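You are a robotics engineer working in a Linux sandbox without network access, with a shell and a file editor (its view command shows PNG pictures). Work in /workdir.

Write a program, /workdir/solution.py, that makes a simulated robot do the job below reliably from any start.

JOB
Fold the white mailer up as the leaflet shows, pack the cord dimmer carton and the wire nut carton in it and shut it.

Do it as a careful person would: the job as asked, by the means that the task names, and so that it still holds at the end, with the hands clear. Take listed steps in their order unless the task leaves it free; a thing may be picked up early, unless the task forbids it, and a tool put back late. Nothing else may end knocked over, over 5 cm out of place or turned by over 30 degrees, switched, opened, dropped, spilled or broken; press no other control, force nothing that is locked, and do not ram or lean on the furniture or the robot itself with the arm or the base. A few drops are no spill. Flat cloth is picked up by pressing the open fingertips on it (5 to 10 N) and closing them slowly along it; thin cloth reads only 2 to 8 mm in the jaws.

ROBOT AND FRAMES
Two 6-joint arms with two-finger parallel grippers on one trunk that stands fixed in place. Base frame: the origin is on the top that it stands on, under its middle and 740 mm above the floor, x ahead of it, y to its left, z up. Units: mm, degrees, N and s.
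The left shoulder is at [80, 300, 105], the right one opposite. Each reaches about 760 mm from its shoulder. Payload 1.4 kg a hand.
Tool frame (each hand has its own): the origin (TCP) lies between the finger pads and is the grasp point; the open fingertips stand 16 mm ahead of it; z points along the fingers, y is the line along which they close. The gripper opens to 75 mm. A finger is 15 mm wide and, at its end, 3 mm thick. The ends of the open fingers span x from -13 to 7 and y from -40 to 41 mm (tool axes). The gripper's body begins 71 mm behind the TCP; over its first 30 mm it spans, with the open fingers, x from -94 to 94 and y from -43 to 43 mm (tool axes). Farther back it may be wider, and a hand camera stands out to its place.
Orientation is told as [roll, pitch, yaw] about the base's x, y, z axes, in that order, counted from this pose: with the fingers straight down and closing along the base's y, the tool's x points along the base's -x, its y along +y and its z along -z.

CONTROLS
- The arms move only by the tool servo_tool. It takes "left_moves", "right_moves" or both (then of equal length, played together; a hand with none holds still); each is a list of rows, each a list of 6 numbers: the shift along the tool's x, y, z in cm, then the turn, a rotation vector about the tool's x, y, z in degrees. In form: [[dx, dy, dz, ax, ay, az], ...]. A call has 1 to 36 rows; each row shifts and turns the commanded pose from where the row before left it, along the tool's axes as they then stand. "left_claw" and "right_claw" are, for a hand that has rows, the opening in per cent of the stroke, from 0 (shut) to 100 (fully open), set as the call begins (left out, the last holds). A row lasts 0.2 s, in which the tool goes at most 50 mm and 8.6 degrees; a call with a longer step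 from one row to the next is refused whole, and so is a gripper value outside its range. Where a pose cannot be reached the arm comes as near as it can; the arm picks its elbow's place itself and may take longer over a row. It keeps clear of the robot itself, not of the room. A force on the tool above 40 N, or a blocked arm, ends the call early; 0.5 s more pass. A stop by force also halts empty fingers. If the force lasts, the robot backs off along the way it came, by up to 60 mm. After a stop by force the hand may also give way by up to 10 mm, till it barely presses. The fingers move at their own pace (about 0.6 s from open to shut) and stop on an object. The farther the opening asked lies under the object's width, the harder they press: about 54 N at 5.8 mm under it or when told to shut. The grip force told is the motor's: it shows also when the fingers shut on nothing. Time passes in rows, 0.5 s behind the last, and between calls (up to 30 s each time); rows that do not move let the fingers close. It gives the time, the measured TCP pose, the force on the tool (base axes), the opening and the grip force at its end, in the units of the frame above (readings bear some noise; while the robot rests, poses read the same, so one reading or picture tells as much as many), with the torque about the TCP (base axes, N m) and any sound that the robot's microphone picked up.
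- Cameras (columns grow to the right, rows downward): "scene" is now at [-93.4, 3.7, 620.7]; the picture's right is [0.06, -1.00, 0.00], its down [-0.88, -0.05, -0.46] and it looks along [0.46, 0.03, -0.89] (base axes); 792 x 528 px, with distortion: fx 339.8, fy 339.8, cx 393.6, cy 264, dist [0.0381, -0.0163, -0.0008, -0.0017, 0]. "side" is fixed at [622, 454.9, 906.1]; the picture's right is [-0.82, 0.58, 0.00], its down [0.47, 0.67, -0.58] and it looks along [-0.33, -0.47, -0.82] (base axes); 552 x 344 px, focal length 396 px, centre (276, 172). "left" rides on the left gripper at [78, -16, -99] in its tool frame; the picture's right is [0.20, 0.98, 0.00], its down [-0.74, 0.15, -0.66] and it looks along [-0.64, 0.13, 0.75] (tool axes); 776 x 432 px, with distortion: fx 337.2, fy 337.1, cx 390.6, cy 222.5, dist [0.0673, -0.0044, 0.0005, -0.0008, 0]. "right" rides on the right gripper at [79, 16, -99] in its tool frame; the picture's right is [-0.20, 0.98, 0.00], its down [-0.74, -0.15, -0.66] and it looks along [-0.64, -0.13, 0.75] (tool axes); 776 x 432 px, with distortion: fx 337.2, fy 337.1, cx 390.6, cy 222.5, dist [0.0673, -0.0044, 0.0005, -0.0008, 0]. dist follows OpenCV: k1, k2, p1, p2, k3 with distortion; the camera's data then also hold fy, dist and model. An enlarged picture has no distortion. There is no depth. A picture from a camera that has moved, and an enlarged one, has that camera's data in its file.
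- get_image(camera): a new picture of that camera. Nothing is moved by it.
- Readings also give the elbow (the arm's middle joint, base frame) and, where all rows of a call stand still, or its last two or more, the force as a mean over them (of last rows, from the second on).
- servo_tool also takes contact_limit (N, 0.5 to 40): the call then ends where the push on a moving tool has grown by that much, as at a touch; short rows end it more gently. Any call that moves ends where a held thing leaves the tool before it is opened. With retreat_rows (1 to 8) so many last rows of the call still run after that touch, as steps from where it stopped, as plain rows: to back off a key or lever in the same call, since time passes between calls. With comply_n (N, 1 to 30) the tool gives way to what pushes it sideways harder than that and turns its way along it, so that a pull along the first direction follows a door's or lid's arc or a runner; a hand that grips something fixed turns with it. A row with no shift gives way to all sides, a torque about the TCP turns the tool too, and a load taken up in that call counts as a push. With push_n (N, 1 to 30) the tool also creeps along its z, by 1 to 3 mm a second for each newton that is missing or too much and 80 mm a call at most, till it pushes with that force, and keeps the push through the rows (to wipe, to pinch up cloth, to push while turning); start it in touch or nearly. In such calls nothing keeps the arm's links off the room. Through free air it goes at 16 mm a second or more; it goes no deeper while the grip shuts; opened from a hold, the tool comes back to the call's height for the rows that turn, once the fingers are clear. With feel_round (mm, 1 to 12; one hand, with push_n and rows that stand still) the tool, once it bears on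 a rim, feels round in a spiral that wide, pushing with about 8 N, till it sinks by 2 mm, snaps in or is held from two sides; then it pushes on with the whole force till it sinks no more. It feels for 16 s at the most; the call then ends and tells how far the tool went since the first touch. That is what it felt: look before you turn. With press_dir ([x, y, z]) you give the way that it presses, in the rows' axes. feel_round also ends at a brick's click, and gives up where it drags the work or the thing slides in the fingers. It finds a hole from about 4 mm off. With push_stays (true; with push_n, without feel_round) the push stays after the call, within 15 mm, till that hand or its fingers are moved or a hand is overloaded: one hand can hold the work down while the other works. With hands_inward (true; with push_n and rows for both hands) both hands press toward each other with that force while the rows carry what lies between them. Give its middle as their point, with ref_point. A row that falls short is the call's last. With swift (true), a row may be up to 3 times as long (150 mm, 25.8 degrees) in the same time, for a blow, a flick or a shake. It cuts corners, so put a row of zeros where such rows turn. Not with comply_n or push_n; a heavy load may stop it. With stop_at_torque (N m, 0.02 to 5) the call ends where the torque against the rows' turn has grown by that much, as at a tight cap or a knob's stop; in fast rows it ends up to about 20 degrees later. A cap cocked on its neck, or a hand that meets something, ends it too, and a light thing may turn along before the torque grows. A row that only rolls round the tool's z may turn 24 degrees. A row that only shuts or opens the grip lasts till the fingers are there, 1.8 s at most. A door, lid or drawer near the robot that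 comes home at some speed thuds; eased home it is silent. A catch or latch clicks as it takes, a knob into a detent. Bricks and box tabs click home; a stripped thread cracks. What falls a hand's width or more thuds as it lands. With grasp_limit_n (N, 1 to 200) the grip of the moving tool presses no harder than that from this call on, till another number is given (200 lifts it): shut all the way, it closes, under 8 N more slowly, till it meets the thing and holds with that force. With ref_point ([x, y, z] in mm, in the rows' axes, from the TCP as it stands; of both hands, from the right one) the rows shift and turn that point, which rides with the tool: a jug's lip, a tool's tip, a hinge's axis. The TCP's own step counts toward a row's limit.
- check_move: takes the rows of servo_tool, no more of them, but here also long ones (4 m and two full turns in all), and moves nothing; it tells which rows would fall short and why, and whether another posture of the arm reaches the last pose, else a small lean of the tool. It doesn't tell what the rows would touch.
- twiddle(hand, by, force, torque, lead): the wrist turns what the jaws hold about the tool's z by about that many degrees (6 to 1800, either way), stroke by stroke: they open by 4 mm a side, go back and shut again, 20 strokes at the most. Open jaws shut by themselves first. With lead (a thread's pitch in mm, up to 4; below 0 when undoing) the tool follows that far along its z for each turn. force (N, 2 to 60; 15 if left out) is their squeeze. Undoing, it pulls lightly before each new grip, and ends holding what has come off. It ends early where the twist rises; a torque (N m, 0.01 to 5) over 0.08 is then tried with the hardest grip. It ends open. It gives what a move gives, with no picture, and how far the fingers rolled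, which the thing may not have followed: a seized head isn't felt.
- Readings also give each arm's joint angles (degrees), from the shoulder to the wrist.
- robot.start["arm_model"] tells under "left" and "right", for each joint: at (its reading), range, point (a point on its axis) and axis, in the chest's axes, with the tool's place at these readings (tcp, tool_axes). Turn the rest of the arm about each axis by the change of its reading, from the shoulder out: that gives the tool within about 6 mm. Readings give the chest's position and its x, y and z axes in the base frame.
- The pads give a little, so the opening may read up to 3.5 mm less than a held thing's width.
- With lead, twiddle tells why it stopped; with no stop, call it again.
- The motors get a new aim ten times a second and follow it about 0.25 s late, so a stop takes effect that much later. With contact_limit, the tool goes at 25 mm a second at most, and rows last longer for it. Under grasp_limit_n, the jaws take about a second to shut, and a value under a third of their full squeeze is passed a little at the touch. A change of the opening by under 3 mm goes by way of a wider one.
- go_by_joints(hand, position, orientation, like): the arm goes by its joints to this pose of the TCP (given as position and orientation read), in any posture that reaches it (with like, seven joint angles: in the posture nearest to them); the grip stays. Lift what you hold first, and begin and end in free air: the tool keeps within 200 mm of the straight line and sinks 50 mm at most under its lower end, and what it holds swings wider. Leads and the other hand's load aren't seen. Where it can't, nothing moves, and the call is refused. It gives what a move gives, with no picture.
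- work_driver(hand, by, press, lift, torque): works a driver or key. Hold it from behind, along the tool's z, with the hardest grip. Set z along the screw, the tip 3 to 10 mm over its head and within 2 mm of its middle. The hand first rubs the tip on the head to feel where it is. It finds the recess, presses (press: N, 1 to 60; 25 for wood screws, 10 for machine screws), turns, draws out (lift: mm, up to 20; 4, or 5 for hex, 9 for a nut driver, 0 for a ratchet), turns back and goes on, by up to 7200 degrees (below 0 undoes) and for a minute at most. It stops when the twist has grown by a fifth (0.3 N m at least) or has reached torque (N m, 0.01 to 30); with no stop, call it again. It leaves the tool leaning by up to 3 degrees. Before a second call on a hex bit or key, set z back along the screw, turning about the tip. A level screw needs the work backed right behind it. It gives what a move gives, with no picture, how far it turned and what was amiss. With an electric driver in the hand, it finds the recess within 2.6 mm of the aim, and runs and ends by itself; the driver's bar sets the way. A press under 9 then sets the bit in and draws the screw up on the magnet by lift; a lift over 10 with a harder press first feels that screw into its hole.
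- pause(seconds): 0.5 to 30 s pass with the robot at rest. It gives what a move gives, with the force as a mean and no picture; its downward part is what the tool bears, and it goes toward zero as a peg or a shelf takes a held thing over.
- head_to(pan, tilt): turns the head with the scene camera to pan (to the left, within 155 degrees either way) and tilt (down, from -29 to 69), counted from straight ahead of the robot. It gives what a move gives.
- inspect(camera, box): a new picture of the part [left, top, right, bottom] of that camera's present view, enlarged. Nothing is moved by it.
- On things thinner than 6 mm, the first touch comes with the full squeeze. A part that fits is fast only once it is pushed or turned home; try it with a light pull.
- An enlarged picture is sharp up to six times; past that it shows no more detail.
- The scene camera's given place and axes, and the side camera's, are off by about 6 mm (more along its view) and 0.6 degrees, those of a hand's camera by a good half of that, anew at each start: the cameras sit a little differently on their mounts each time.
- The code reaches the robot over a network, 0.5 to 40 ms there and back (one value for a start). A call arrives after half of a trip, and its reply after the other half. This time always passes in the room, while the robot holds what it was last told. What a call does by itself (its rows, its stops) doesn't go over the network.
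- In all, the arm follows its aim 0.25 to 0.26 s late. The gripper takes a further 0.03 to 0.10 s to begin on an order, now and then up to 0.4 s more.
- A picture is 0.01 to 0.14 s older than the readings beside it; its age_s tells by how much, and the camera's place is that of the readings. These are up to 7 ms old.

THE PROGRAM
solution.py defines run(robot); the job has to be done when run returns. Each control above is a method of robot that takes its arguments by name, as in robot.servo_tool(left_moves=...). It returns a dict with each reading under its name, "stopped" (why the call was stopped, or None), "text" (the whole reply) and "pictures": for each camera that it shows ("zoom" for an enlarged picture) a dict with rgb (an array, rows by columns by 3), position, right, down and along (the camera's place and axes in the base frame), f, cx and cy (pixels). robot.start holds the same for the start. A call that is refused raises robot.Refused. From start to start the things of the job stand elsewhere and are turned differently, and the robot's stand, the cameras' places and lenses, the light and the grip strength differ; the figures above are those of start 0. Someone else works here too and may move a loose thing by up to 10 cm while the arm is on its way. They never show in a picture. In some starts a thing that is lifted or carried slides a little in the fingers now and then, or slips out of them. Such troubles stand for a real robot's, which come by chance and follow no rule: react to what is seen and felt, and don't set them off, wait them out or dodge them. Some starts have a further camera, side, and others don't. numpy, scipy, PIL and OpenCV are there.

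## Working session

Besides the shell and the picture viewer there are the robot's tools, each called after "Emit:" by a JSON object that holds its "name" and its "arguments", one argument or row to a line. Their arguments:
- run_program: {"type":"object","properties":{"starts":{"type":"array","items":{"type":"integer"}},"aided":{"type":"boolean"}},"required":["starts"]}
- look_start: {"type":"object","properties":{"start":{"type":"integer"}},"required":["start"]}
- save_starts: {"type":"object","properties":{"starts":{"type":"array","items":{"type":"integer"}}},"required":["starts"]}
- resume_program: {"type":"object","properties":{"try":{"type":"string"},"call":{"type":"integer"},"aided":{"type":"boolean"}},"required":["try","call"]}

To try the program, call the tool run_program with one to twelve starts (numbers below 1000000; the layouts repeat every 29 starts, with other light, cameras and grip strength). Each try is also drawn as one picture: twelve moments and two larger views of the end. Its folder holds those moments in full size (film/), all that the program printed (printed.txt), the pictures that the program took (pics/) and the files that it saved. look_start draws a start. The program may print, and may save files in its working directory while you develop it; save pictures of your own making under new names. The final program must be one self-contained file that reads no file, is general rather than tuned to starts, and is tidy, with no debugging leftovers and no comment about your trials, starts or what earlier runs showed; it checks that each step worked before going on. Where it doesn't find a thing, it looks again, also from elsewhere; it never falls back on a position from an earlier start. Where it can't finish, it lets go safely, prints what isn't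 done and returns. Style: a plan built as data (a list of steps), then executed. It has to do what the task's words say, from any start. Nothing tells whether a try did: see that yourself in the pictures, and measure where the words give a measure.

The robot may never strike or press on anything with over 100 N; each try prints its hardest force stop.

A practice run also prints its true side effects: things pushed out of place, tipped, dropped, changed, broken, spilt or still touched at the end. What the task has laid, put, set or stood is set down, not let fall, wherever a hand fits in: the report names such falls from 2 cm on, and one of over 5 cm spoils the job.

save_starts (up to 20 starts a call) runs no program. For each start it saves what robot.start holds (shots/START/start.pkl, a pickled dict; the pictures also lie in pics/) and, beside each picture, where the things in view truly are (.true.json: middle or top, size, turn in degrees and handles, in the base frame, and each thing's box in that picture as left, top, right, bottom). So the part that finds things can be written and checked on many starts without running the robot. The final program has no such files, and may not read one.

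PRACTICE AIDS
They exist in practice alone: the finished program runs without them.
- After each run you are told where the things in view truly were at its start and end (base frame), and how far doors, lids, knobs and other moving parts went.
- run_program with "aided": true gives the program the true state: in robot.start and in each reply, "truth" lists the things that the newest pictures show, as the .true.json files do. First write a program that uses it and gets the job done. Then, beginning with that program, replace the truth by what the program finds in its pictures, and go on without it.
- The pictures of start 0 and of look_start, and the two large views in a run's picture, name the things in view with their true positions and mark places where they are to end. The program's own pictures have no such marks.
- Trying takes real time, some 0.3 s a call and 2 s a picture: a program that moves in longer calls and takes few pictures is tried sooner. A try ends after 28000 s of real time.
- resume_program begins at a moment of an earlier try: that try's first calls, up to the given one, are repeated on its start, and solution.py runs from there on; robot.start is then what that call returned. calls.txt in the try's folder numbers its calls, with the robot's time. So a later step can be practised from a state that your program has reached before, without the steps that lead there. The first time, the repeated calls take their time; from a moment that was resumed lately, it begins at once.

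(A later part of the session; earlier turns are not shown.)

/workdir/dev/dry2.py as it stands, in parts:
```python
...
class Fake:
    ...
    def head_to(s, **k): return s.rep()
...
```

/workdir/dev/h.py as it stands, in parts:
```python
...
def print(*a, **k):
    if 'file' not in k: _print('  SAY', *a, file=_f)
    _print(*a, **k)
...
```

```bash
cd /workdir; cat src/d_see.py src/e_cal.py; cat dev/h.py; cat dev/L.py dev/ed.py mk.sh dev/sum.sh
```

```text
# ---------------------------------------------------------------- pictures

SLANTS = 12


class View:
    """A picture, its camera's pose, and which of its pixels are not covered by the robot."""

    def __init__(self, picture, reply, camera='scene'):
        self.lens, self.rgb = picture, picture['rgb'].astype('f4')
        axes = np.column_stack([picture['right'], picture['down'], picture['along']])
        self.pose = pose(picture['position'], Rotation.from_matrix(axes).as_matrix())
        self.sight = camera, self.pose, read_pose(reply, camera) if camera in SIDE else None
        self.free = np.ones(self.rgb.shape[:2], 'f4')
        cube = block(*[(-42, 42)] * 3)
        solids = [np.vstack([cube * [1, 1, .5] + 20 * Z, cube / 2 + np.multiply(MAST[1], .75)])]
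        for hand in SIDE:
            frames = links(hand, joints_for(hand, read_pose(reply, hand)))
            solids += [apply(frames[-1], part) for part in hand_parts(reply[hand + '_width'])]
            spine = [frames[0][:3, 3] * [1, 1, .3]] + [F[:3, 3] for F in frames[1:5]]
            solids += [np.vstack([a + cube, b + cube]) for a, b in zip(spine, spine[1:])]
        for solid in solids:
            if apply(inv(self.pose), solid)[:, 2].min() > 15:
                cv2.fillConvexPoly(self.free, cv2.convexHull(self.project(solid).astype('i4')), 0)
        self.free = cv2.erode(self.free, np.ones((7, 7)), borderValue=0)
        smooth = cv2.GaussianBlur(self.rgb, (0, 0), 0.8)
        (red, green, blue), self.tone = np.moveaxis(smooth, -1, 0), np.log(smooth + 50)
        self.blue, self.green, self.pale = blue / np.percentile(blue, 98), green, blue / (red + 12)
        self.rosy = red * (blue + 8) / (green + 8) ** 2

    def project(self, points, camera=None):
        d = apply(inv(self.pose if camera is None else camera), points)
        x, y = np.moveaxis(d[..., :2] / np.maximum(d[..., 2:], 5), -1, 0)
        k1, k2, p1, p2, k3 = self.lens.get('dist', np.zeros(5))
        r2 = np.minimum(x * x + y * y, 3.5)
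        gain = 1 + k1 * r2 + k2 * r2 ** 2 + k3 * r2 ** 3
        u = x * gain + 2 * p1 * x * y + p2 * (r2 + 2 * x * x)
        v = y * gain + p1 * (r2 + 2 * y * y) + 2 * p2 * x * y
        f = self.lens['f']
        return np.stack([f * u + self.lens['cx'], self.lens.get('fy', f) * v + self.lens['cy']], -1)

    @cached_property
    def edge_distances(self):
        """For each slant, how many pixels it is to the nearest edge of about that slant."""
        (du, dv), soft = ([cv2.Sobel(image, -1, *order, scale=125) for order in ((1, 0), (0, 1))]
                          for image in (self.tone, cv2.GaussianBlur(self.tone, (0, 0), 5)))
        sharp = np.maximum(np.hypot(du, dv) - np.hypot(*soft), 0)
        du, dv = (np.take_along_axis(d * sharp / (np.hypot(du, dv) + 1e-6), sharp.argmax(2)[..., None], 2)[..., 0]
                  for d in (du, dv))
        edges = (cv2.Canny(du.astype('i2'), dv.astype('i2'), 16, 30, L2gradient=True) > 0) & (self.free > 0)
        slant = np.arctan2(du, -dv)
        return np.array([cv2.distanceTransform(1 - (edges & (np.cos(2 * (slant - a)) > 0.8)).astype('u1'), cv2.DIST_L2, 5)
                         for a in np.arange(SLANTS) * np.pi / SLANTS])

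    def wood(self):
        """The paleness and the brightness of the table top."""
        wooden = (abs(self.pale - 0.56) < 0.17) & (self.green > 80) & (self.free > 0)
        return (np.median(self.pale[wooden]), np.median(self.green[wooden])) if wooden.any() else (0.6, 150)

    def card(self):
        """How much each pixel looks like white card, from 0 to 1."""
        pale, bright = self.wood()
        return np.clip((self.pale - pale - 0.05) / 0.1, 0, 1) * np.clip((self.green / bright - 0.55) / 0.2, 0, 1)

    def bare(self):
        """Which pixels show the bare table top."""
        pale, bright = self.wood()
        brown = self.green * (1 - self.pale) > 0.45 * bright * (1 - pale)
        return brown & (abs(self.pale - pale) < 0.16) & (abs(self.rosy - 0.92) < 0.16)

    def tinted(self, colour):
        """How much each pixel looks red or blue, from 0 to 1."""
        if colour == 'red':
            return np.clip((self.rosy - 1.1) / 0.2, 0, 1) * (self.pale < 0.85)
        return np.clip((self.pale / self.wood()[0] - 1.85) / 0.3, 0, 1)

    def from_above(self, image, centre, span, step):
        """The image laid on the level plane through `centre`, zero where the robot covers it. Rows run along y."""
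        offsets = np.arange(-(span // step), span // step + 1) * step
        grid = np.stack([*np.meshgrid(offsets, offsets), np.zeros((len(offsets),) * 2)], -1) + centre
        return sample(image * self.free, self.project(grid))


def sample(image, uv):
    return cv2.remap(image.astype('f4'), uv[..., 0].astype('f4'), uv[..., 1].astype('f4'), cv2.INTER_LINEAR)


def search(view, likeness, faces, guess, yaws, radius, step, height=0):
    """The level pose near `guess` at which these faces, each with its expected likeness, best match the picture."""
    eye, centre = view.pose[:3, 3], np.r_[guess[:2, 3], height]
    size = max(np.linalg.norm(points, axis=1).max() for points, _ in faces) * 1.5 + 8 * step
    half, reach = int(size // step), int(radius // step)
    alike, unlike = (view.from_above(image, centre, (half + reach) * step, step) for image in (likeness, 1 - likeness))
    best = (-np.inf, None)
    for yaw in yaws:
        stencil = np.zeros((2 * half + 1,) * 2, 'f4')
        for points, value in faces:
            P = apply(guess @ flat(0, 0, yaw), points)
            P = eye + (P - eye) * (eye[2] - height) / np.maximum(eye[2] - P[:, 2:], 20) - centre
            hull = cv2.convexHull(((P[:, :2] / step + half) * 16).astype('i4'))
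            cv2.fillConvexPoly(stencil, hull, value, shift=4)
        ring = cv2.dilate(abs(stencil), cv2.getStructuringElement(cv2.MORPH_ELLIPSE, (15, 15))) * (stencil == 0)
        match = cv2.matchTemplate(alike, stencil - ring, cv2.TM_CCORR) - cv2.matchTemplate(unlike, stencil, cv2.TM_CCORR)
        _, score, _, at = cv2.minMaxLoc(match / abs(stencil).sum())
        if score > best[0]:
            best = score, flat(*(np.subtract(at, reach) * step), 0) @ guess @ flat(0, 0, yaw)
    return best


def card_faces(angles):
    return [(apply(F, [(*p, 1.5) for p in PANELS[name][3]]), 1) for name, F in folded(angles).items()]


def carton_faces(length, width, height):
    """A carton is coloured all over, but for its lettering and a white stripe along its top."""
    ends = -length / 2, length / 2
    return [(block(ends, (-width / 2, width / 2), (0, height)), 1),
            (block(np.multiply(ends, 0.8), (-0.15 * width, 0.35 * width), [height]), 0.4),
            (block(ends, (-width / 2, -0.3 * width), [height]), 0)]


SLABS = [np.vstack([np.insert(ConvexHull(outline).equations, 2, 0, 1), (0, 0, 1, -3), (0, 0, -1, 0)])
         for *_, outline in PANELS.values()]


def panel_rims(spacing=4.5):
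    """Points along the cut edges and the crease of each panel, on both faces:
    the panel's number, the point, the outward direction there, and whether it is on the crease."""
    rims = []
    for k, (parent, hinge, axis, outline) in enumerate(PANELS.values()):
        corners = np.array([(x, y, 0) for x, y in outline])
        for a, b in zip(corners, np.roll(corners, -1, 0)):
            out, count = unit(np.cross(b - a, Z)), max(round(np.linalg.norm(b - a) / spacing), 1)
            out *= np.sign(out @ (a - corners.mean(0)))
            hinged = bool(parent) and abs(out @ axis) < 0.01 and abs(out @ (a - (*hinge, 0))) < 0.01
            for p in a + np.outer((np.arange(count) + 0.5) / count, b - a):
                joined = any((planes @ (*(p + out / 2 + Z), 1)).max() < 0 for planes in SLABS)
                notched = abs(p[:2]).min() < 12 and abs(p[:2]).max() > 110
                if hinged or not (joined or notched):
                    rims += [(k, p + z * Z, out, hinged) for z in (0, 3)]
    return [np.array(column) for column in zip(*rims)]


RIMS = panel_rims()


def each(frames, points):
    """Each point moved by its own frame."""
    return np.einsum('nij,nj->ni', frames[:, :3, :3], points) + frames[:, :3, 3]


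def open_rims(eye, angles, faces=(0, 3)):
    """The edges that the folded card shows to an eye given in its frame: panel numbers, points, outward directions."""
    panel, points, out, hinged = (column[np.isin(RIMS[1][:, 2], faces)] for column in RIMS)
    frames = np.array(list(folded(angles).values()))
    fold = np.radians([angles.get(name, 0) for name in PANELS])[panel]
    inner, half = points[:, 2:] > 0, fold[:, None] / 2
    ridge = out * np.sin(half) - Z * np.cos(half)
    on_crease = points * [1, 1, 0] + 1.5 * (Z + np.where(inner, -ridge / np.cos(half), ridge))
    points, hidden = np.where(hinged[:, None], on_crease, points), hinged & (fold < 0.95)
    places = each(frames[panel], points)
    for F, planes in zip(frames, SLABS):
        planes = planes @ inv(F) + (0, 0, 0, 0.5)
        near, far = planes[:, :3] @ places.T + planes[:, 3:], (planes[:, :3] @ eye + planes[:, 3])[:, None]
        t = near / (near - far + 1e-9)
        hidden |= np.where(far < near, t, 0).max(0) < np.where(far < near, 1, t).min(0)
    return panel[~hidden], points[~hidden], out[~hidden]


def edge_match(view, box, angles, blur, shifts=np.zeros((1, 3)), below=np.inf, every=1):
    """For each shift of the box, how well its edges (those below some height) lie on edges of the picture."""
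    panel, points, out = open_rims(apply(inv(box), view.pose[:3, 3]), angles)
    frames = placed_panels(box, angles)[panel]
    points, ahead = each(frames, points), each(frames, points + np.cross(out, Z))
    points, ahead = (P[points[:, 2] < below][::every] for P in (points, ahead))
    du, dv = (view.project(ahead) - view.project(points)).T
    slant = np.round(np.arctan2(dv, du) / np.pi * SLANTS).astype(int) % SLANTS
    u, v = np.moveaxis(np.clip(view.project(points + shifts[:, None]) + 0.5, 0, np.subtract(view.free.shape[::-1], 1)), -1, 0)
    u, v, scale = u.astype(int), v.astype(int), view.lens['f'] / gap(view.pose, box)[0]
    return ((np.exp(-(view.edge_distances[slant, v, u] / (blur * scale)) ** 2) - 0.4) * view.free[v, u]).sum(1)


def shift_onto_edges(view, box, angles, radius, step, yaws, **options):
    """The level pose near `box` at which the card's edges best match the picture's."""
    steps = np.arange(-(radius // step), radius // step + 1) * step
    shifts = block(steps, steps, [0])
    scores = np.array([edge_match(view, box @ flat(0, 0, yaw), angles, step, shifts, **options) for yaw in yaws])
    row, column = np.unravel_index(scores.argmax(), scores.shape)
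    return pose(shifts[column]) @ box @ flat(0, 0, yaws[row])


def fold_onto_edges(view, box, angles, crease, low, high):
    """The angle of this crease at which the card's edges best match the picture's."""
    lever = max(abs(np.cross(apply(F, [(*p, 0) for p in PANELS[name][3]]) - apply(hinge, (*PANELS[crease][1], 0)),
                             hinge[:3, :3] @ PANELS[crease][2])).max()
                for hinge in [folded(angles)[crease]] for name, F in folded(angles).items() if crease in lineage(name))
    for blur in (2.5, 1.2):
        step = np.degrees(blur / lever)
        options = np.arange(low, high + step / 2, step)
        best = options[np.argmax([edge_match(view, box, {**angles, crease: a}, blur)[0] for a in options])]
        low, high = best - 2 * step, best + 2 * step
    return best


def find_edges(view, uv, normals, reach, white):
    """Along each normal, where the picture changes most (if `white`, from card to darker or browner), and how sharply."""
    offsets = np.arange(-reach - 1.5, reach + 1.51, 0.5)
    places = uv[:, None] + normals[:, None] * offsets[:, None]
    blue, pale, tone, free = (sample(image, places) for image in (view.blue, view.pale, view.tone, view.free))
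    if white:
        change = np.maximum(blue[:, :-4] - blue[:, 4:], 1.2 * (pale[:, :-4] - pale[:, 4:]))
    else:
        change = abs(tone[:, :-4] - tone[:, 4:]).max(2)
    change *= (free[:, :-4] > 0.99) & (free[:, 4:] > 0.99)
    a, b, c, offsets = change[:, :-2], change[:, 1:-1], change[:, 2:], offsets[3:-3]
    merit = b * (b >= np.maximum(a, c))
    k = np.argmax((merit if white else merit ** 0.3) * np.exp(-0.5 * (offsets / (1.2 * reach)) ** 2), 1)
    a, b, c, merit = (values[np.arange(len(uv)), k] for values in (a, b, c, merit))
    found = offsets[k] + 0.5 * np.clip(0.5 * (a - c) / np.minimum(a - 2 * b + c, -1e-6), -1, 1)
    return uv + normals * found[:, None], merit


def trace(view, state, spread, reaches, white=False):
    """Fits the numbers x of state(x) = (camera, box, angles) to the card's edges in the picture.
    Gives them, their covariance, and for each edge point in view whether the picture has an edge there."""
    x, spread = np.zeros(len(spread)), np.asarray(spread, float)
    for reach in reaches:
        camera, box, angles = state(x)
        panel, points, out = open_rims(apply(inv(box), camera[:3, 3]), angles, (3,) if white else (0, 3))
        frames = placed_panels(box, angles)[panel]
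        uv, along, outward = (view.project(each(frames, points + d), camera) for d in (0, np.cross(out, Z), out))
        normals = (along - uv) @ [[0, -1], [1, 0]]
        normals *= np.sign((normals * (outward - uv)).sum(1))[:, None] / (np.hypot(*normals.T)[:, None] + 1e-9)
        shown = sample(view.free, uv[None])[0] > 0.99
        if shown.sum() < 20:
            return x, np.diag(spread ** 2), np.zeros(1, bool)
        panel, points, normals = panel[shown], points[shown], normals[shown]
        edges, sharpness = find_edges(view, uv[shown], normals, reach, white)

        def misfit(x):
            camera, box, angles = state(x)
            off = ((view.project(each(placed_panels(box, angles)[panel], points), camera) - edges) * normals).sum(1)
            return np.r_[off * (sharpness > 0.06), x / spread * reach / 4]

        fit = least_squares(misfit, x, loss='cauchy', f_scale=reach / 4, x_scale=spread, max_nfev=12)
        x = fit.x
    on_edge = (sharpness > 0.06) & (abs(fit.fun[:len(panel)]) < reach / 2)
    return x, np.linalg.inv(fit.jac.T @ fit.jac + np.diag(1 / spread ** 2)), on_edge


# ---------------------------------------------------------------- calibration on the flat blank

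ERROR_SPREAD = np.repeat([2, 2, 5, .8, 3, .3] * 2 + [9, .6], 3)


class Calibration:
    """Finds what the arms' readings and the cameras' poses are off by, from pictures of the flat blank."""

    def __init__(self, arms):
        self.arms, self.scene = arms, np.zeros(6)
        self.sightings, self.blanks = [], []

    def camera(self, name, told, reading):
        """The true pose of a camera, from the pose told for it and the reading of its hand."""
        if name in SIDE:
            return self.arms[name].true(reading) @ inv(reading) @ told @ twist(self.arms[name].errors[2])
        return pose(told[:3, 3]) @ twist(self.scene) @ pose(R=told[:3, :3])

    def add(self, view):
        """Keeps the camera's pose against the newest blank; tells whether the picture shows that well."""
        guess = flat(*self.blanks[-1])
        for blank in (guess, search(view, view.card(), card_faces({}), guess, range(-6, 7, 2), 40, 4)[1]):
            first = inv(blank) @ view.pose
            x, cov, on_edge = trace(view, lambda x: (first @ twist(x), np.eye(4), {}), [20] * 3 + [5] * 3,
                                    (28, 16, 8, 4, 2), white=True)
            if on_edge.sum() > 50 and on_edge.mean() > 0.75:
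                noise = np.diag([.3] * 3 + [.07] * 3) ** 2 * (1 if view.sight[0] in SIDE else 0.1)
                weights = np.linalg.inv(np.linalg.cholesky(cov + noise))
                self.sightings.append((view.sight, len(self.blanks) - 1, first @ twist(x), weights))
                return True
        return False

    def solve(self):
        """Fits all errors at once; tells how many pictures from each camera agree with them."""
        def misfit(x):
            self.arms['left'].errors, self.arms['right'].errors = x[:36].reshape(2, 3, 6)
            self.scene, self.blanks = x[36:42], list(x[42:].reshape(-1, 3))
            return np.ravel([weights @ untwist(inv(flat(*self.blanks[k]) @ seen) @ self.camera(*sight))
                             for sight, k, seen, weights in self.sightings])

        x = np.r_[np.zeros(42), np.ravel(self.blanks)]
        prior, first = 1 / np.r_[ERROR_SPREAD, np.full(len(x) - 42, 50)] ** 2, x.copy()
        for tolerance in (100, 30, 10, 5, 3, 3):
            off = misfit(x)
            slope = np.array([misfit(x + 1e-4 * e) - off for e in np.eye(len(x))]).T / 1e-4
            trust = np.repeat(1 / (1 + (off.reshape(-1, 6) ** 2).mean(1) / tolerance ** 2) ** 2, 6)
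            x = x - np.linalg.solve(slope.T * trust @ slope + np.diag(prior), slope.T * trust @ off + prior * (x - first))
        agree = abs(misfit(x).reshape(-1, 6)).max(1) < 7
        return Counter(sight[0] for (sight, *_), good in zip(self.sightings, agree) if good)


def viewpoints(arm, blank, count, seed):
    """A round of poses, as unlike each other as can be, from which the hand's camera sees the blank."""
    def safe(T, height=42, room=8):
        points = apply(T, HAND)
        return (points[:, 2].min() > height and points[:, 0].min() > 20 and points[:, 1].max() < 560 - 100 * (height > 40)
                and arm.room(T) > room and min(distance(points, a, b) for a, b in zip(other, other[1:])) > 125)

    random, options = np.random.default_rng(seed), []
    home, idle = parked(arm.hand, 45), OTHER[arm.hand]
    other = [F[:3, 3] for F in links(idle, joints_for(idle, parked(idle, 45)))]
    for _ in range(2500):
        azimuth, spin, tilt, x, y, height = random.uniform((0, 0, 0, -130, -90, 45), (360, 360, 58, 90, 90, 110))
        R = leaning(azimuth, tilt, spin)
        eye, along = R @ (78, 0, -115) + height * Z, R @ (-.64, 0, .75)
        T = placed(apply(blank, (x, y, height)) - (eye - along * eye[2] / along[2]), R)
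        if along[2] < -0.5 and safe(T):
            options.append(T)
    joints = np.array([arm.joints(T) for T in [home] + options]) * [1, 1, 1, 1, 1, .4]
    tour, novelty = [home, home], np.linalg.norm(joints[1:] - joints[0], axis=1)
    while len(tour) < count + 2 and novelty.max(initial=0) > 0:
        k = novelty.argmax()
        T, novelty[k] = options[k], 0
        legs = [arm.between(A, T) + arm.between(T, B) for A, B in zip(tour, tour[1:])]
        detours = [len(leg) - len(arm.between(A, B)) for leg, A, B in zip(legs, tour, tour[1:])]
        fits = (i for i in np.argsort(detours)[:2] if all(safe(P, 30, 0) for P in legs[i]))
        for i in itertools.islice(fits, 1):
            tour.insert(i + 1, T)
            novelty = np.minimum(novelty, np.linalg.norm(joints[1:] - joints[k + 1], axis=1))
    return tour[1:-1]


# ======== development harness ========
import pickle, glob, os, time, traceback
np.set_printoptions(precision=1, suppress=True, linewidth=200)
USE_TRUTH = False
STOP_AFTER = FORCE = None
os.makedirs('views', exist_ok=True)
_f = open('log.txt', 'w', buffering=1); _S = dict(n=0, step='', truth={}, K=np.eye(4), job=None)
def log(*a): print(*a, file=_f)
def short(n): return ''.join(w[:2] for w in n.split())
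def tname(n): return n[13:].replace(' wall top', ' top').replace('lid wing', 'wing').replace(' wall', '').replace('tuck ', '')
def tangles(): return {tname(n): t['now'] for n, t in _S['truth'].items() if 'now' in t and n.startswith('white mailer')}
def tbox():
    t = _S['truth'].get('white mailer'); return t and flat(t['centre'][0], t['centre'][1], t['yaw'] - 90)
def tstr():
    t = _S['truth'].get('white mailer')
    if not t: return ''
    return 'M(%d %d %d %d t%d) ' % (*t['centre'], t['yaw'] - 90, t['tilt']) + ' '.join('%s=%.0f' % (short(n), a) for n, a in tangles().items() if abs(a) > 2.5 and abs(a - _S.get('shown', {}).get(n, 0)) > 2)
class Spy:
    def __init__(s, robot): s.r, s.start, s.Refused = robot, robot.start, robot.Refused; s.note(robot.start)
    def note(s, r):
        for t in r.get('truth') or []:
            o = _S['truth'].get(t['name'])
            if o and 'size' in t and 'centre' in t and 'inside' not in t['name'] and np.linalg.norm(np.subtract(o['centre'], t['centre'])) > 12 and t['name'] != 'white mailer': log('   MOVED', t['name'], o['centre'], t['centre'], t.get('yaw'), t.get('tilt'))
            _S['truth'][t['name']] = t
    def __getattr__(s, n):
        def f(**k):
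            r = getattr(s.r, n)(**k); s.note(r); _S['last'] = r
            if n in ('servo_tool', 'go_by_joints', 'pause'):
                fr = [x for x in traceback.extract_stack()[:-1] if x.name not in ('go', 'travel', 'go_both', 'grip', 'play', 'reach', 'steer', 'wait', 'both', 'pinch', 'release', '__enter__', '__exit__', 'f', 'anchor', 'park')][-1]
                _S['pend'] = (fr.name, fr.line[:38], [h for h in SIDE if h + '_moves' in k or k.get('hand') == h], n)
                t = ' | '.join(l for l in r['text'].split('\n') if l and not l.startswith(('t:', 'left_', 'right_', 'chest', 'head', 'truth')) and 'joints allow' not in l and not l.startswith('stops so far'))[:300]
                if t: log('   TEXT', t)
            return r
        return f
def after(self):
    if 'pend' not in _S: return
    name, src, hands, n = _S.pop('pend'); o = '%6.1f %-38s' % (self.reply['t'], src if n != 'go_by_joints' else 'ANCHOR')
    for h in hands:
        B = inv(self.box); T, C = B @ self.now(h), B @ self.goal(h)
        o += ' %s %s lag%s F%.0f w%.1f' % (h[0], apply(T, TIP).round().astype(int), (apply(T, TIP) - apply(C, TIP)).round().astype(int), np.linalg.norm(self.reply[h + '_ft_force']), self.width(h))
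    log(o, tstr()); _S['shown'] = {**_S.get('shown', {}), **{n: a for n, a in tangles().items() if abs(a - _S.get('shown', {}).get(n, 0)) > 2}}
def wrap(cls, name):
    old = getattr(cls, name)
    def f(self, *a, **k):
        try: return old(self, *a, **k)
        finally: after(self)
    setattr(cls, name, f)
for _n in ('play', 'wait', 'anchor'): wrap(Rig, _n)
def keep(job, view, tag, **more):
    _S['n'] += 1
    pickle.dump(dict(picture=view.lens, reply={k: v for k, v in job.reply.items() if k not in ('pictures', 'truth')}, camera=view.sight[0], pose=view.pose, truth=dict(_S['truth']), K=_S['K'], box=job.box, angles=dict(job.angles), step=_S['step'], **more), open('views/%03d_%s.pkl' % (_S['n'], tag), 'wb'))
def verdict(job, tag):
    T = tbox(); o = '  %s box(%.1f %.1f %.1f)' % (tag, *job.box[:2, 3], yaw_of(job.box))
    if T is not None:
        d = untwist(inv(_S['K'] @ T) @ job.box); A = tangles()
        o += ' err(%.1f %.1f %.1f) ' % tuple(d[[0, 1, 5]]) + ' '.join('%s=%.0f/%.0f' % (short(n), job.angles[n], a) for n, a in A.items() if abs(job.angles[n] - a) > 2.5)
    else: o += ' '.join(' %s=%.0f' % (short(n), a) for n, a in job.angles.items() if abs(a) > 2)
    log(o)
_look, _cv, _confirm, _spot = Job.look, Job.close_view, Job.confirm, Job.spot
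def cv(self, *a, **k):
    v = _cv(self, *a, **k); keep(self, v, _S.get('why', 'x'), expected=_S.get('expected')); return v
def look(self, expected=(), *a, **k):
    _S['why'], _S['expected'] = 'look', dict(expected); c = time.process_time()
    if USE_TRUTH and (self.angles or expected):
        self.view(); old = self.box, Counter(self.angles); dict.update(self.angles, expected); self.close_view(); self.angles = Counter({n: a for n, a in tangles().items() if abs(a) > 1}); self.box = _S['K'] @ tbox(); r = None
    else:
        r = _look(self, expected, *a, **k)
    if not any(self.angles.values()) and tbox() is not None: _S['K'] = self.box @ inv(tbox())
    verdict(self, 'LOOK cpu%.1f' % (time.process_time() - c)); return r
def confirm(self, *a, **k):
    _S['why'], _S['expected'] = 'confirm', None
    if USE_TRUTH:
        self.close_view()
        if np.greater(gap(_S['K'] @ tbox(), self.box), (9, 4)).any(): raise Trouble('the mailer was moved')
    else: return _confirm(self, *a, **k)
def spot(self, view, name, guess, radius):
    P = _spot(self, view, name, guess, radius); t = _S['truth'].get(name); keep(self, view, 'spot', name=name, guess=guess)
    log('  SPOT', view.sight[0], name[:4], None if P is None else (P[:3, 3].round(), round(yaw_of(P))), t and ((_S['K'] @ pose(t['centre']))[:3, 3].round(), t['yaw'])); return P
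Job.look, Job.close_view, Job.confirm, Job.spot = look, cv, confirm, spot
_solve = Calibration.solve
def solve(self):
    r = _solve(self); log('  CAL', dict(r), 'of', dict(Counter(s[0][0] for s in self.sightings)), 'scene', self.scene, *[self.arms[h].errors[0] for h in SIDE]); return r
Calibration.solve = solve
_perform = perform
def perform(job, step, *a):
    k = PLAN.index(step); _S['step'] = step.what
    if k < _S.get('first', 0): return
    if STOP_AFTER is not None and k > STOP_AFTER: raise Stuck('dev stop')
    state = {n: v for n, v in job.__dict__.items() if n not in ('robot', 'reply', 'wide')}
    pickle.dump((k, job.reply['t'], job.reply['left_position'], job.reply['right_position']), open('views/key_%02d.pkl' % k, 'wb'))
    pickle.dump((_S['K'], {h: job.arm[h].errors for h in SIDE}, job.calibration.scene, job.calibration.sightings, job.calibration.blanks, {n: v for n, v in state.items() if n not in ('arm', 'calibration')}), open('views/state_%02d.pkl' % k, 'wb'))
    log('STEP %d %s t=%.1f' % (k, step.what, job.reply['t'])); _S['shown'] = {}
    try: return _perform(job, step, *a)
    except Exception as e: log('  EXC', repr(e), traceback.format_exc()[-700:] if not isinstance(e, (Stuck, Trouble)) else ''); raise
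_print = print
def print(*a, **k):
    if 'file' not in k: _print('  SAY', *a, file=_f)
    _print(*a, **k)
_init = Job.__init__
def init(self, robot):
    _init(self, Spy(robot)); r = robot.start
    if r['t'] > 0 and FORCE:
        _S['first'] = FORCE[1]
        _S['K'], E, self.calibration.scene, self.calibration.sightings, self.calibration.blanks, st = pickle.load(open('/workdir/runs/%s/views/state_%02d.pkl' % FORCE[:2], 'rb'))
        for h in SIDE: self.arm[h].errors = E[h]
        st.pop('aim'); self.__dict__.update(st); self.view()
        if FORCE[2] is not None: self.look(FORCE[2]); self.look(FORCE[2])
    elif r['t'] > 0:
        for f in sorted(glob.glob('/workdir/runs/*/views/key_*.pkl'), reverse=True):
            k, t, L, R = pickle.load(open(f, 'rb'))
            if -0.3 < r['t'] - t < 6 and np.allclose(L, r['left_position'], atol=.6) and np.allclose(R, r['right_position'], atol=.6) and k == _S.setdefault('first', k):
                _S['K'], E, self.calibration.scene, self.calibration.sightings, self.calibration.blanks, st = pickle.load(open(f.replace('key_', 'state_'), 'rb'))
                for h in SIDE: self.arm[h].errors = E[h]
                self.__dict__.update(st); self.view(); log('restored', f); break
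        else: raise SystemExit('no state')
Job.__init__ = init
import pickle,json,glob,time,os
for f in sorted(glob.glob('/workdir/src/[a-j]_*.py')): exec(open(f).read())
np.set_printoptions(precision=2,suppress=True,linewidth=200)
def stack(M,ang): return np.array([M@F for F in folded(ang).values()])
def overlay(view,box,angles,sc=1,camera=None):
    camera=view.pose if camera is None else camera; frames=placed_panels(box,angles)
    im=view.rgb[...,::-1].astype('u1').copy(); im[view.free<.5]//=2
    im=cv2.resize(im,None,fx=sc,fy=sc)
    panel,points,out=open_rims(apply(inv(box),camera[:3,3]),angles); uv=view.project(each(frames[panel],points),camera)
    for p in uv: cv2.circle(im,tuple(((p+.5)*sc*16-8).astype(int)),16,(0,0,255),-1,shift=4)
    return im
def montage(ims,n):
    H=max(i.shape[0] for i in ims);W=max(i.shape[1] for i in ims)
    ims=[np.pad(i,((0,H-i.shape[0]),(0,W-i.shape[1]),(0,0))) for i in ims]
    while len(ims)%n: ims.append(ims[0]*0)
    cv2.imwrite('/workdir/pics/t.png',np.vstack([np.hstack(ims[k:k+n]) for k in range(0,len(ims),n)]))
def truth(i):
    T={}
    for c in ('scene','side','left','right'):
        try:
            for t in json.load(open('/workdir/shots/%d/pics/000_%s.true.json'%(i,c)))['things']: T[t['name']]=t
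        except Exception: pass
    return T
def sub(f, a, b, n=1):
    s=open(f).read(); assert s.count(a)>=1, (f,a); open(f,'w').write(s.replace(a,b) if n==0 else s.replace(a,b,n))
def cut(f, a, b, new):
    s=open(f).read(); i=s.index(a); j=s.index(b,i) if b else len(s); open(f,'w').write(s[:i]+new+s[j:])
A,B,C,D,E,F,G,H,I,J=['/workdir/src/'+n for n in 'a_geom.py b_rig.py c_card.py d_see.py e_cal.py f_job.py g_ready.py h_fold.py i_shut.py j_plan.py'.split()]
#!/bin/bash
cd /workdir; cat "$@" > solution.py; python3 -m py_compile solution.py
#!/bin/bash
# dev/sum.sh RUN : short summary of each start
for d in /workdir/runs/$1_start*; do echo "== $(basename $d) $(grep -c STEP $d/log.txt) steps"; grep -E "SAY|EXC|MOVED|stopped in|out of reach|thud" $d/log.txt | cut -c1-170 | head -${2:-12}; done
```

```bash
cd /workdir; ls runs/077_start101 runs/077_start101/pics; cat runs/077_start101/log.txt; cat show.py; python3 show.py 2 1 runs/077_start101/pics/*scene*.png shots/3/pics/000_scene.png
```

```text
runs/077_start101:
calls.txt
film
film.png
log.txt
pics
printed.txt
solution.py
views

runs/077_start101/pics:
000_left.json
000_left.png
000_right.json
000_right.png
000_scene.json
000_scene.png
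000_side.json
000_side.png
002_scene.json
002_scene.png
STEP 0 find the flat mailer t=0.0
  EXC Stuck('the mailer does not lie where both hands can work on it') 
  SAY Stopped: the mailer does not lie where both hands can work on it.
Not done: find the flat mailer; check the arms against the cameras; survey the table; make room by the cord dimmer carton; make room by the wire nut carton; draw the blank between the hands; check the arms at the place of work; break the crease of the front wall; raise the front wall and the back wall; turn the box round; stand the front wall upright; fold the left back ear in; fold the left front ear in; fold the right back ear in; fold the right front ear in; roll the left side wall in; roll the right side wall in; pack the cord dimmer carton; pack the wire nut carton; crease the wings of the lid; fold the left wing square; fold the right wing square; fold the flap; shut the lid.
import sys,cv2,numpy as np
# usage: show.py ncols scale files...
n=int(sys.argv[1]); sc=float(sys.argv[2]); ims=[]
for f in sys.argv[3:]:
    i=cv2.imread(f); i=cv2.resize(i,None,fx=sc,fy=sc,interpolation=cv2.INTER_AREA)
    cv2.putText(i,f.split('/')[-1][:-4],(4,14),0,0.5,(0,255,0),1); ims.append(i)
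H=max(i.shape[0] for i in ims);W=max(i.shape[1] for i in ims)
ims=[np.pad(i,((0,H-i.shape[0]),(0,W-i.shape[1]),(0,0))) for i in ims]
while len(ims)%n: ims.append(ims[0]*0)
cv2.imwrite('/workdir/pics/t.png',np.vstack([np.hstack(ims[k:k+n]) for k in range(0,len(ims),n)]))
```

View /workdir/pics/t.png

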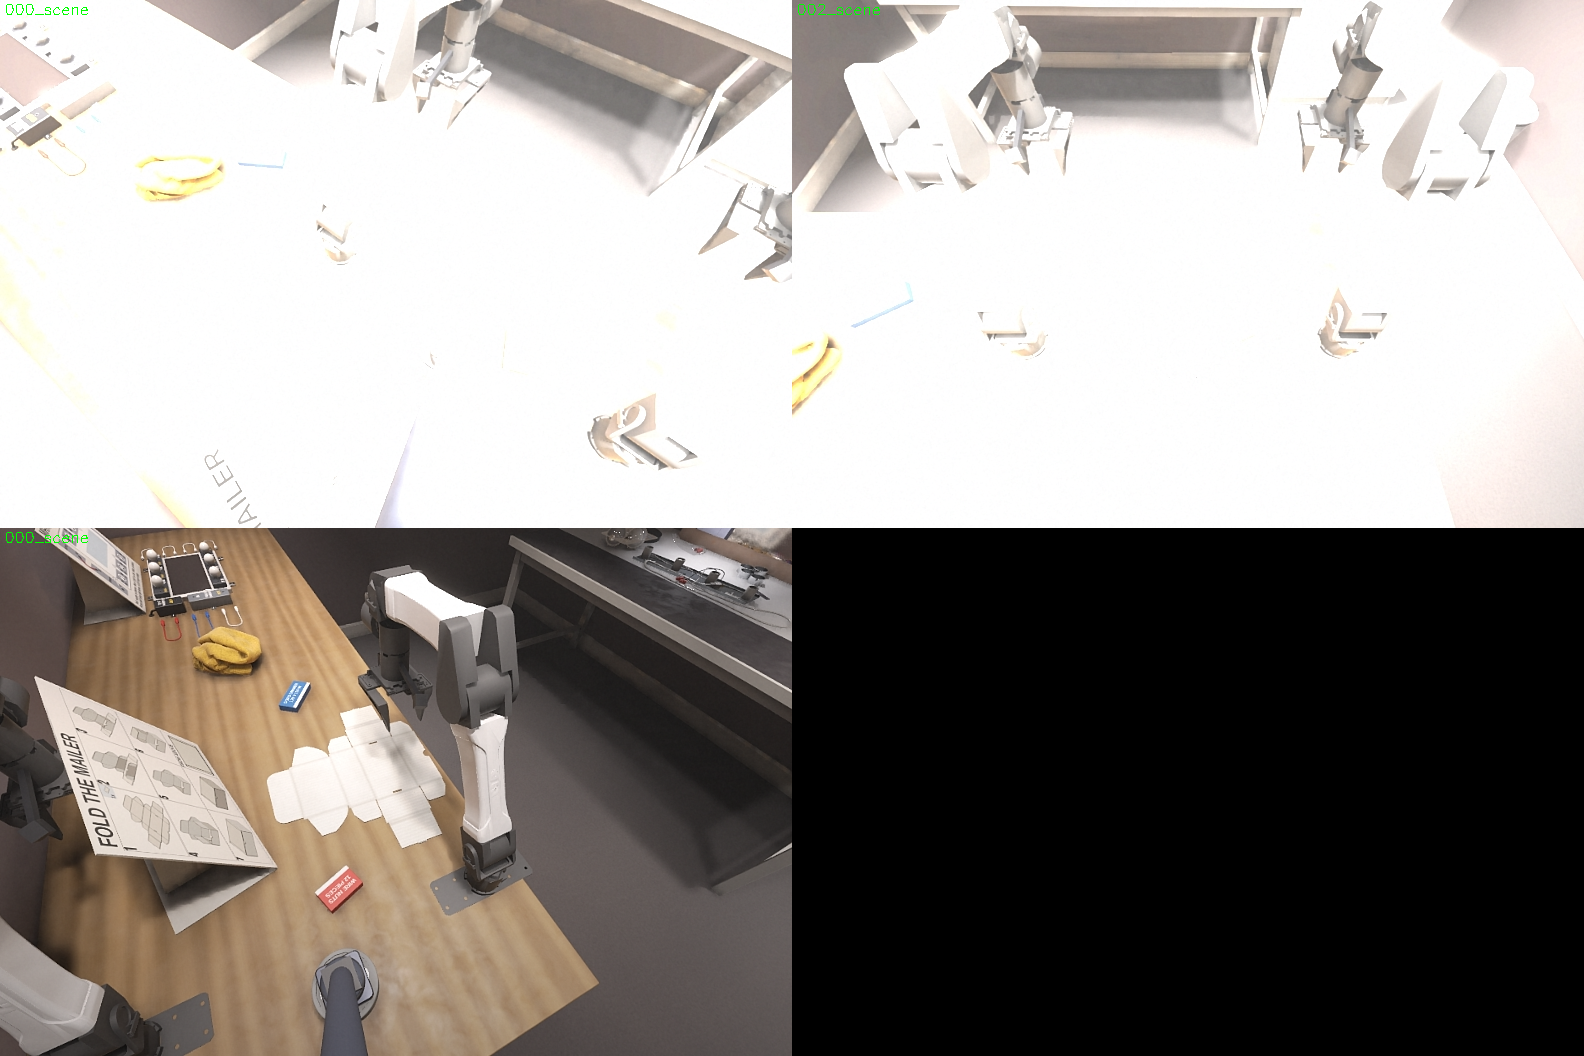

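```bash
cd /workdir; cat > /tmp/a.py <<'E'
import glob,cv2,numpy as np,os,re
rows=[]
for f in sorted(glob.glob('shots/*/pics/000_scene.png'))+sorted(glob.glob('runs/0[67]*_start*/pics/000_scene.png')):
    o=[]
    for c in ('scene','left','right'):
        g=f.replace('scene',c)
        if os.path.exists(g):
            i=cv2.imread(g); o+= [(i.min(2)>250).mean(), np.median(i)]
        else: o+=[-1,-1]
    rows.append((f,o))
print(len(rows))
for f,o in sorted(rows,key=lambda r:-r[1][0])[:14]: print(f,np.round(o,2))
print()
for f,o in sorted(rows,key=lambda r:r[1][1])[:5]: print(f,np.round(o,2))
print()
for f,o in sorted(rows,key=lambda r:-max(r[1][2],r[1][4]))[:8]: print(f,np.round(o,2))
E
python3 /tmp/a.py; ls shots | wc -l; cat runs/077_start101/pics/002_scene.json; python3 show.py 2 0.8 runs/077_start101/pics/000_{left,right,side}.png runs/077_start101/film/$(ls runs/077_start101/film | head -1)
```

```text
104
runs/077_start101/pics/000_scene.png [  0.8 255.    0.  118.    0.  108. ]
runs/071_start57/pics/000_scene.png [1.10e-01 1.40e+02 0.00e+00 9.10e+01 0.00e+00 1.02e+02]
shots/106/pics/000_scene.png [7.00e-02 1.39e+02 0.00e+00 1.06e+02 0.00e+00 1.29e+02]
runs/077_start110/pics/000_scene.png [5.00e-02 1.20e+02 0.00e+00 1.26e+02 0.00e+00 1.06e+02]
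shots/22/pics/000_scene.png [5.00e-02 1.27e+02 0.00e+00 1.05e+02 2.00e-02 9.40e+01]
shots/135/pics/000_scene.png [5.00e-02 1.20e+02 0.00e+00 1.01e+02 0.00e+00 1.21e+02]
shots/9/pics/000_scene.png [4.00e-02 1.22e+02 0.00e+00 8.10e+01 0.00e+00 1.02e+02]
runs/066_start9/pics/000_scene.png [4.00e-02 1.22e+02 0.00e+00 8.10e+01 0.00e+00 1.02e+02]
shots/17/pics/000_scene.png [4.00e-02 1.23e+02 0.00e+00 1.05e+02 0.00e+00 9.10e+01]
runs/066_start17/pics/000_scene.png [4.00e-02 1.23e+02 0.00e+00 1.05e+02 0.00e+00 9.10e+01]
shots/65/pics/000_scene.png [3.00e-02 1.19e+02 0.00e+00 1.27e+02 0.00e+00 1.02e+02]
runs/069_start41/pics/000_scene.png [3.00e-02 1.17e+02 0.00e+00 1.10e+02 0.00e+00 1.14e+02]
runs/071_start41/pics/000_scene.png [3.00e-02 1.17e+02 0.00e+00 1.10e+02 0.00e+00 1.14e+02]
runs/071_start32/pics/000_scene.png [3.0e-02 9.8e+01 0.0e+00 7.8e+01 0.0e+00 8.1e+01]

runs/069_start51/pics/000_scene.png [0.00e+00 9.40e+01 0.00e+00 1.04e+02 1.00e-02 9.50e+01]
shots/3/pics/000_scene.png [1.00e-02 9.50e+01 0.00e+00 7.10e+01 0.00e+00 1.03e+02]
shots/21/pics/000_scene.png [  0.  98.   0.  95.   0. 114.]
shots/4/pics/000_scene.png [0.0e+00 9.8e+01 3.0e-02 1.3e+02 0.0e+00 9.7e+01]
runs/069_start35/pics/000_scene.png [  0.  98.   0. 103.   0.  97.]

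shots/4/pics/000_scene.png [0.0e+00 9.8e+01 3.0e-02 1.3e+02 0.0e+00 9.7e+01]
shots/11/pics/000_scene.png [0.00e+00 1.09e+02 2.00e-02 1.24e+02 0.00e+00 7.20e+01]
shots/22/pics/000_scene.png [5.00e-02 1.27e+02 0.00e+00 1.05e+02 2.00e-02 9.40e+01]
shots/24/pics/000_scene.png [0.00e+00 1.08e+02 1.00e-02 1.39e+02 0.00e+00 1.00e+02]
runs/071_start56/pics/000_scene.png [0.00e+00 1.09e+02 1.00e-02 1.04e+02 0.00e+00 9.40e+01]
runs/069_start46/pics/000_scene.png [0.00e+00 1.18e+02 1.00e-02 1.16e+02 0.00e+00 1.19e+02]
runs/071_start46/pics/000_scene.png [0.00e+00 1.18e+02 1.00e-02 1.16e+02 0.00e+00 1.19e+02]
shots/27/pics/000_scene.png [0.00e+00 1.05e+02 1.00e-02 1.12e+02 0.00e+00 9.60e+01]
49
{"position": [-92.9, 0.1, 621.1], "right": [0.0016, -1.0, 0.0], "down": [-0.8828, -0.0014, -0.4697], "along": [0.4697, 0.0007, -0.8828], "f": 314.6, "cx": 393.6, "cy": 264.0, "fy": 314.7, "dist": [0.0381, -0.0163, -0.0008, -0.0017, 0], "model": "radial", "age_s": 0.135}
```

View /workdir/pics/t.png

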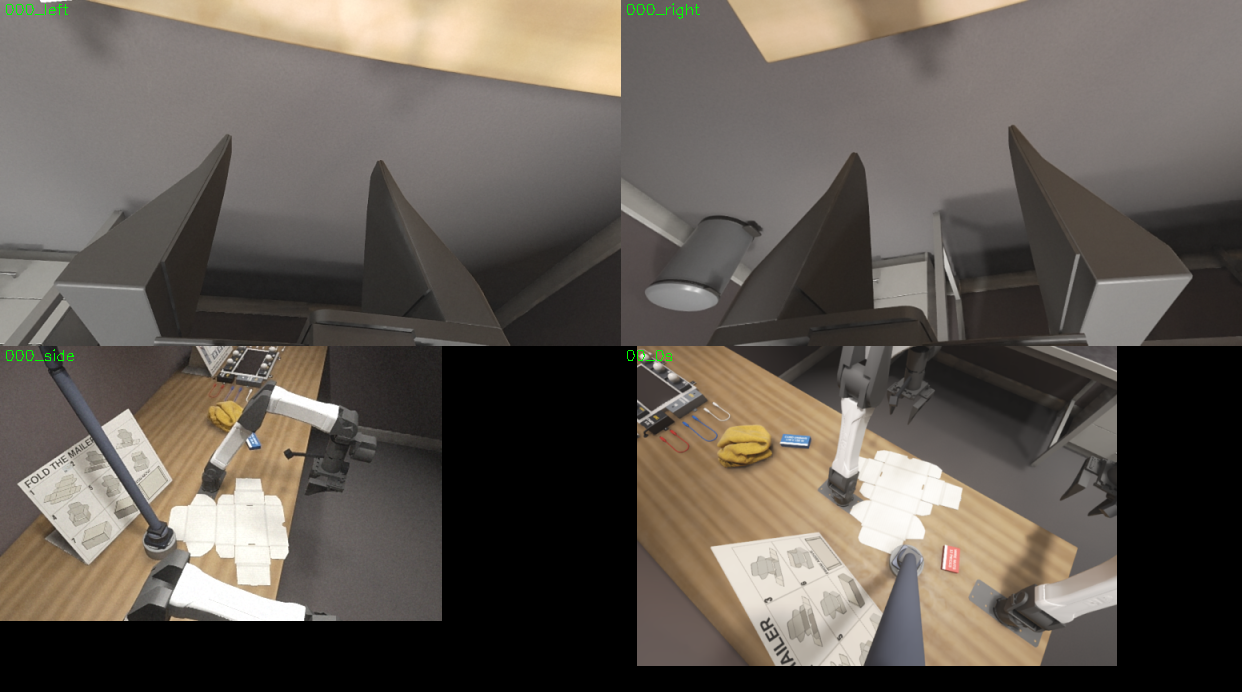

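```bash
cd /workdir; cat > solution.py <<'E'
import numpy as np
def run(robot):
    def show(tag, p):
        i = p['rgb']; print(tag, np.median(i), (i.min(2) > 250).mean().round(2))
    show('start', robot.start['pictures']['scene'])
    for k in range(2):
        show('again', robot.get_image(camera='scene')['pictures']['scene'])
    show('zoom', robot.inspect(camera='scene', box=[300, 200, 500, 330])['pictures']['zoom'])
    for pan, tilt in ((0, 62), (0, 69), (60, 40), (0, 0), (-120, 30), (0, 62)):
        robot.head_to(pan=pan, tilt=tilt)
        show((pan, tilt), robot.get_image(camera='scene')['pictures']['scene'])
    show('zoom', robot.inspect(camera='scene', box=[300, 200, 500, 330])['pictures']['zoom'])
E
```

```text
(no output)
```

Emit:
{"name": "run_program", "arguments": {
  "starts": [101]
}}

```text
start 101: the program ran to its end; ended at 12 s after 16 calls; force stops 0; side effects: none; picture: runs/078_start101/film.png
truly, at the start (base frame, mm): white mailer middle [244.0, 172.0, 2.0], turned 106.0 degrees; cord dimmer carton middle [138.0, 615.0, 9.0], turned -59.0 degrees; white mailer inside top [240.0, 171.0, 3.0], turned 106.0 degrees; wire nut carton middle [94.0, -107.0, 9.0], turned -158.0 degrees; white mailer right front ear middle [292.0, 298.0, 2.0], turned to -0.0 degrees (shut 90.0, open 0.0); white mailer front wall middle [324.0, 195.0, 2.0], turned to 0.0 degrees (shut 90.0, open 0.0); white mailer right outer wall middle [211.0, 287.0, 2.0], turned to -0.0 degrees (shut 90.0, open 0.0); white mailer right wall top middle [201.0, 320.0, 2.0], turned to -0.0 degrees (shut 90.0, open 0.0); white mailer left front ear middle [353.0, 91.0, 2.0], turned to -0.0 degrees (shut 90.0, open 0.0); white mailer right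 inner wall middle [191.0, 353.0, 2.0], turned to -0.0 degrees (shut 90.0, open 0.0); white mailer right back ear middle [136.0, 252.0, 2.0], turned to 0.0 degrees (shut 90.0, open 0.0); white mailer left outer wall middle [278.0, 57.0, 2.0], turned to -0.0 degrees (shut 90.0, open 0.0); white mailer back wall middle [164.0, 148.0, 2.0], turned to -0.0 degrees (shut 90.0, open 0.0); white mailer left wall top middle [288.0, 23.0, 2.0], turned to -0.0 degrees (shut 90.0, open 0.0); white mailer left inner wall middle [297.0, -9.0, 2.0], turned to -0.0 degrees (shut 90.0, open 0.0); white mailer left back ear middle [196.0, 46.0, 2.0], turned to 0.0 degrees (shut 90.0, open 0.0)
truly, at the end (base frame, mm): white mailer middle [244.0, 172.0, 2.0], turned 106.0 degrees; cord dimmer carton middle [138.0, 615.0, 9.0], turned -59.0 degrees; white mailer inside top [240.0, 171.0, 3.0], turned 106.0 degrees; wire nut carton middle [94.0, -107.0, 9.0], turned -158.0 degrees; white mailer right front ear middle [292.0, 298.0, 2.0], turned to -0.0 degrees (shut 90.0, open 0.0); white mailer front wall middle [324.0, 195.0, 2.0], turned to 0.0 degrees (shut 90.0, open 0.0); white mailer right outer wall middle [211.0, 287.0, 2.0], turned to -0.0 degrees (shut 90.0, open 0.0); white mailer right wall top middle [201.0, 320.0, 2.0], turned to -0.0 degrees (shut 90.0, open 0.0); white mailer left front ear middle [353.0, 91.0, 2.0], turned to -0.0 degrees (shut 90.0, open 0.0); white mailer right inner wall middle [191.0, 353.0, 2.0], turned to -0.0 degrees (shut 90.0, open 0.0); white mailer right back ear middle [136.0, 252.0, 2.0], turned to 0.0 degrees (shut 90.0, open 0.0); white mailer left outer wall middle [278.0, 57.0, 2.0], turned to -0.0 degrees (shut 90.0, open 0.0);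 white mailer back wall middle [164.0, 148.0, 2.0], turned to -0.0 degrees (shut 90.0, open 0.0); white mailer left wall top middle [288.0, 23.0, 2.0], turned to -0.0 degrees (shut 90.0, open 0.0); white mailer left inner wall middle [297.0, -9.0, 2.0], turned to -0.0 degrees (shut 90.0, open 0.0); white mailer left back ear middle [196.0, 46.0, 2.0], turned to 0.0 degrees (shut 90.0, open 0.0)
truly, parts that move: white mailer right front ear turns from 90 (shut) to 0 (open) degrees: -0 at the start, -0 to -0 on the way, -0 at the end; white mailer front wall turns from 90 (shut) to 0 (open) degrees: 0 at the start, 0 to 0 on the way, 0 at the end; white mailer right outer wall turns from 90 (shut) to 0 (open) degrees: -0 at the start, -0 to -0 on the way, -0 at the end; white mailer right wall top turns from 90 (shut) to 0 (open) degrees: -0 at the start, -0 to -0 on the way, -0 at the end; white mailer left front ear turns from 90 (shut) to 0 (open) degrees: -0 at the start, -0 to -0 on the way, -0 at the end; white mailer right inner wall turns from 90 (shut) to 0 (open) degrees: -0 at the start, -0 to -0 on the way, -0 at the end; white mailer right back ear turns from 90 (shut) to 0 (open) degrees: 0 at the start, 0 to 0 on the way, 0 at the end; white mailer left outer wall turns from 90 (shut) to 0 (open) degrees: -0 at the start, -0 to -0 on the way, -0 at the end
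start 255.0 0.8
again 255.0 0.8
again 255.0 0.8
zoom 255.0 0.95
(0, 62) 255.0 0.72
(0, 69) 255.0 0.76
(60, 40) 253.0 0.49
(0, 0) 247.0 0.44
(-120, 30) 254.0 0.54
(0, 62) 254.0 0.71
zoom 255.0 1.0
```

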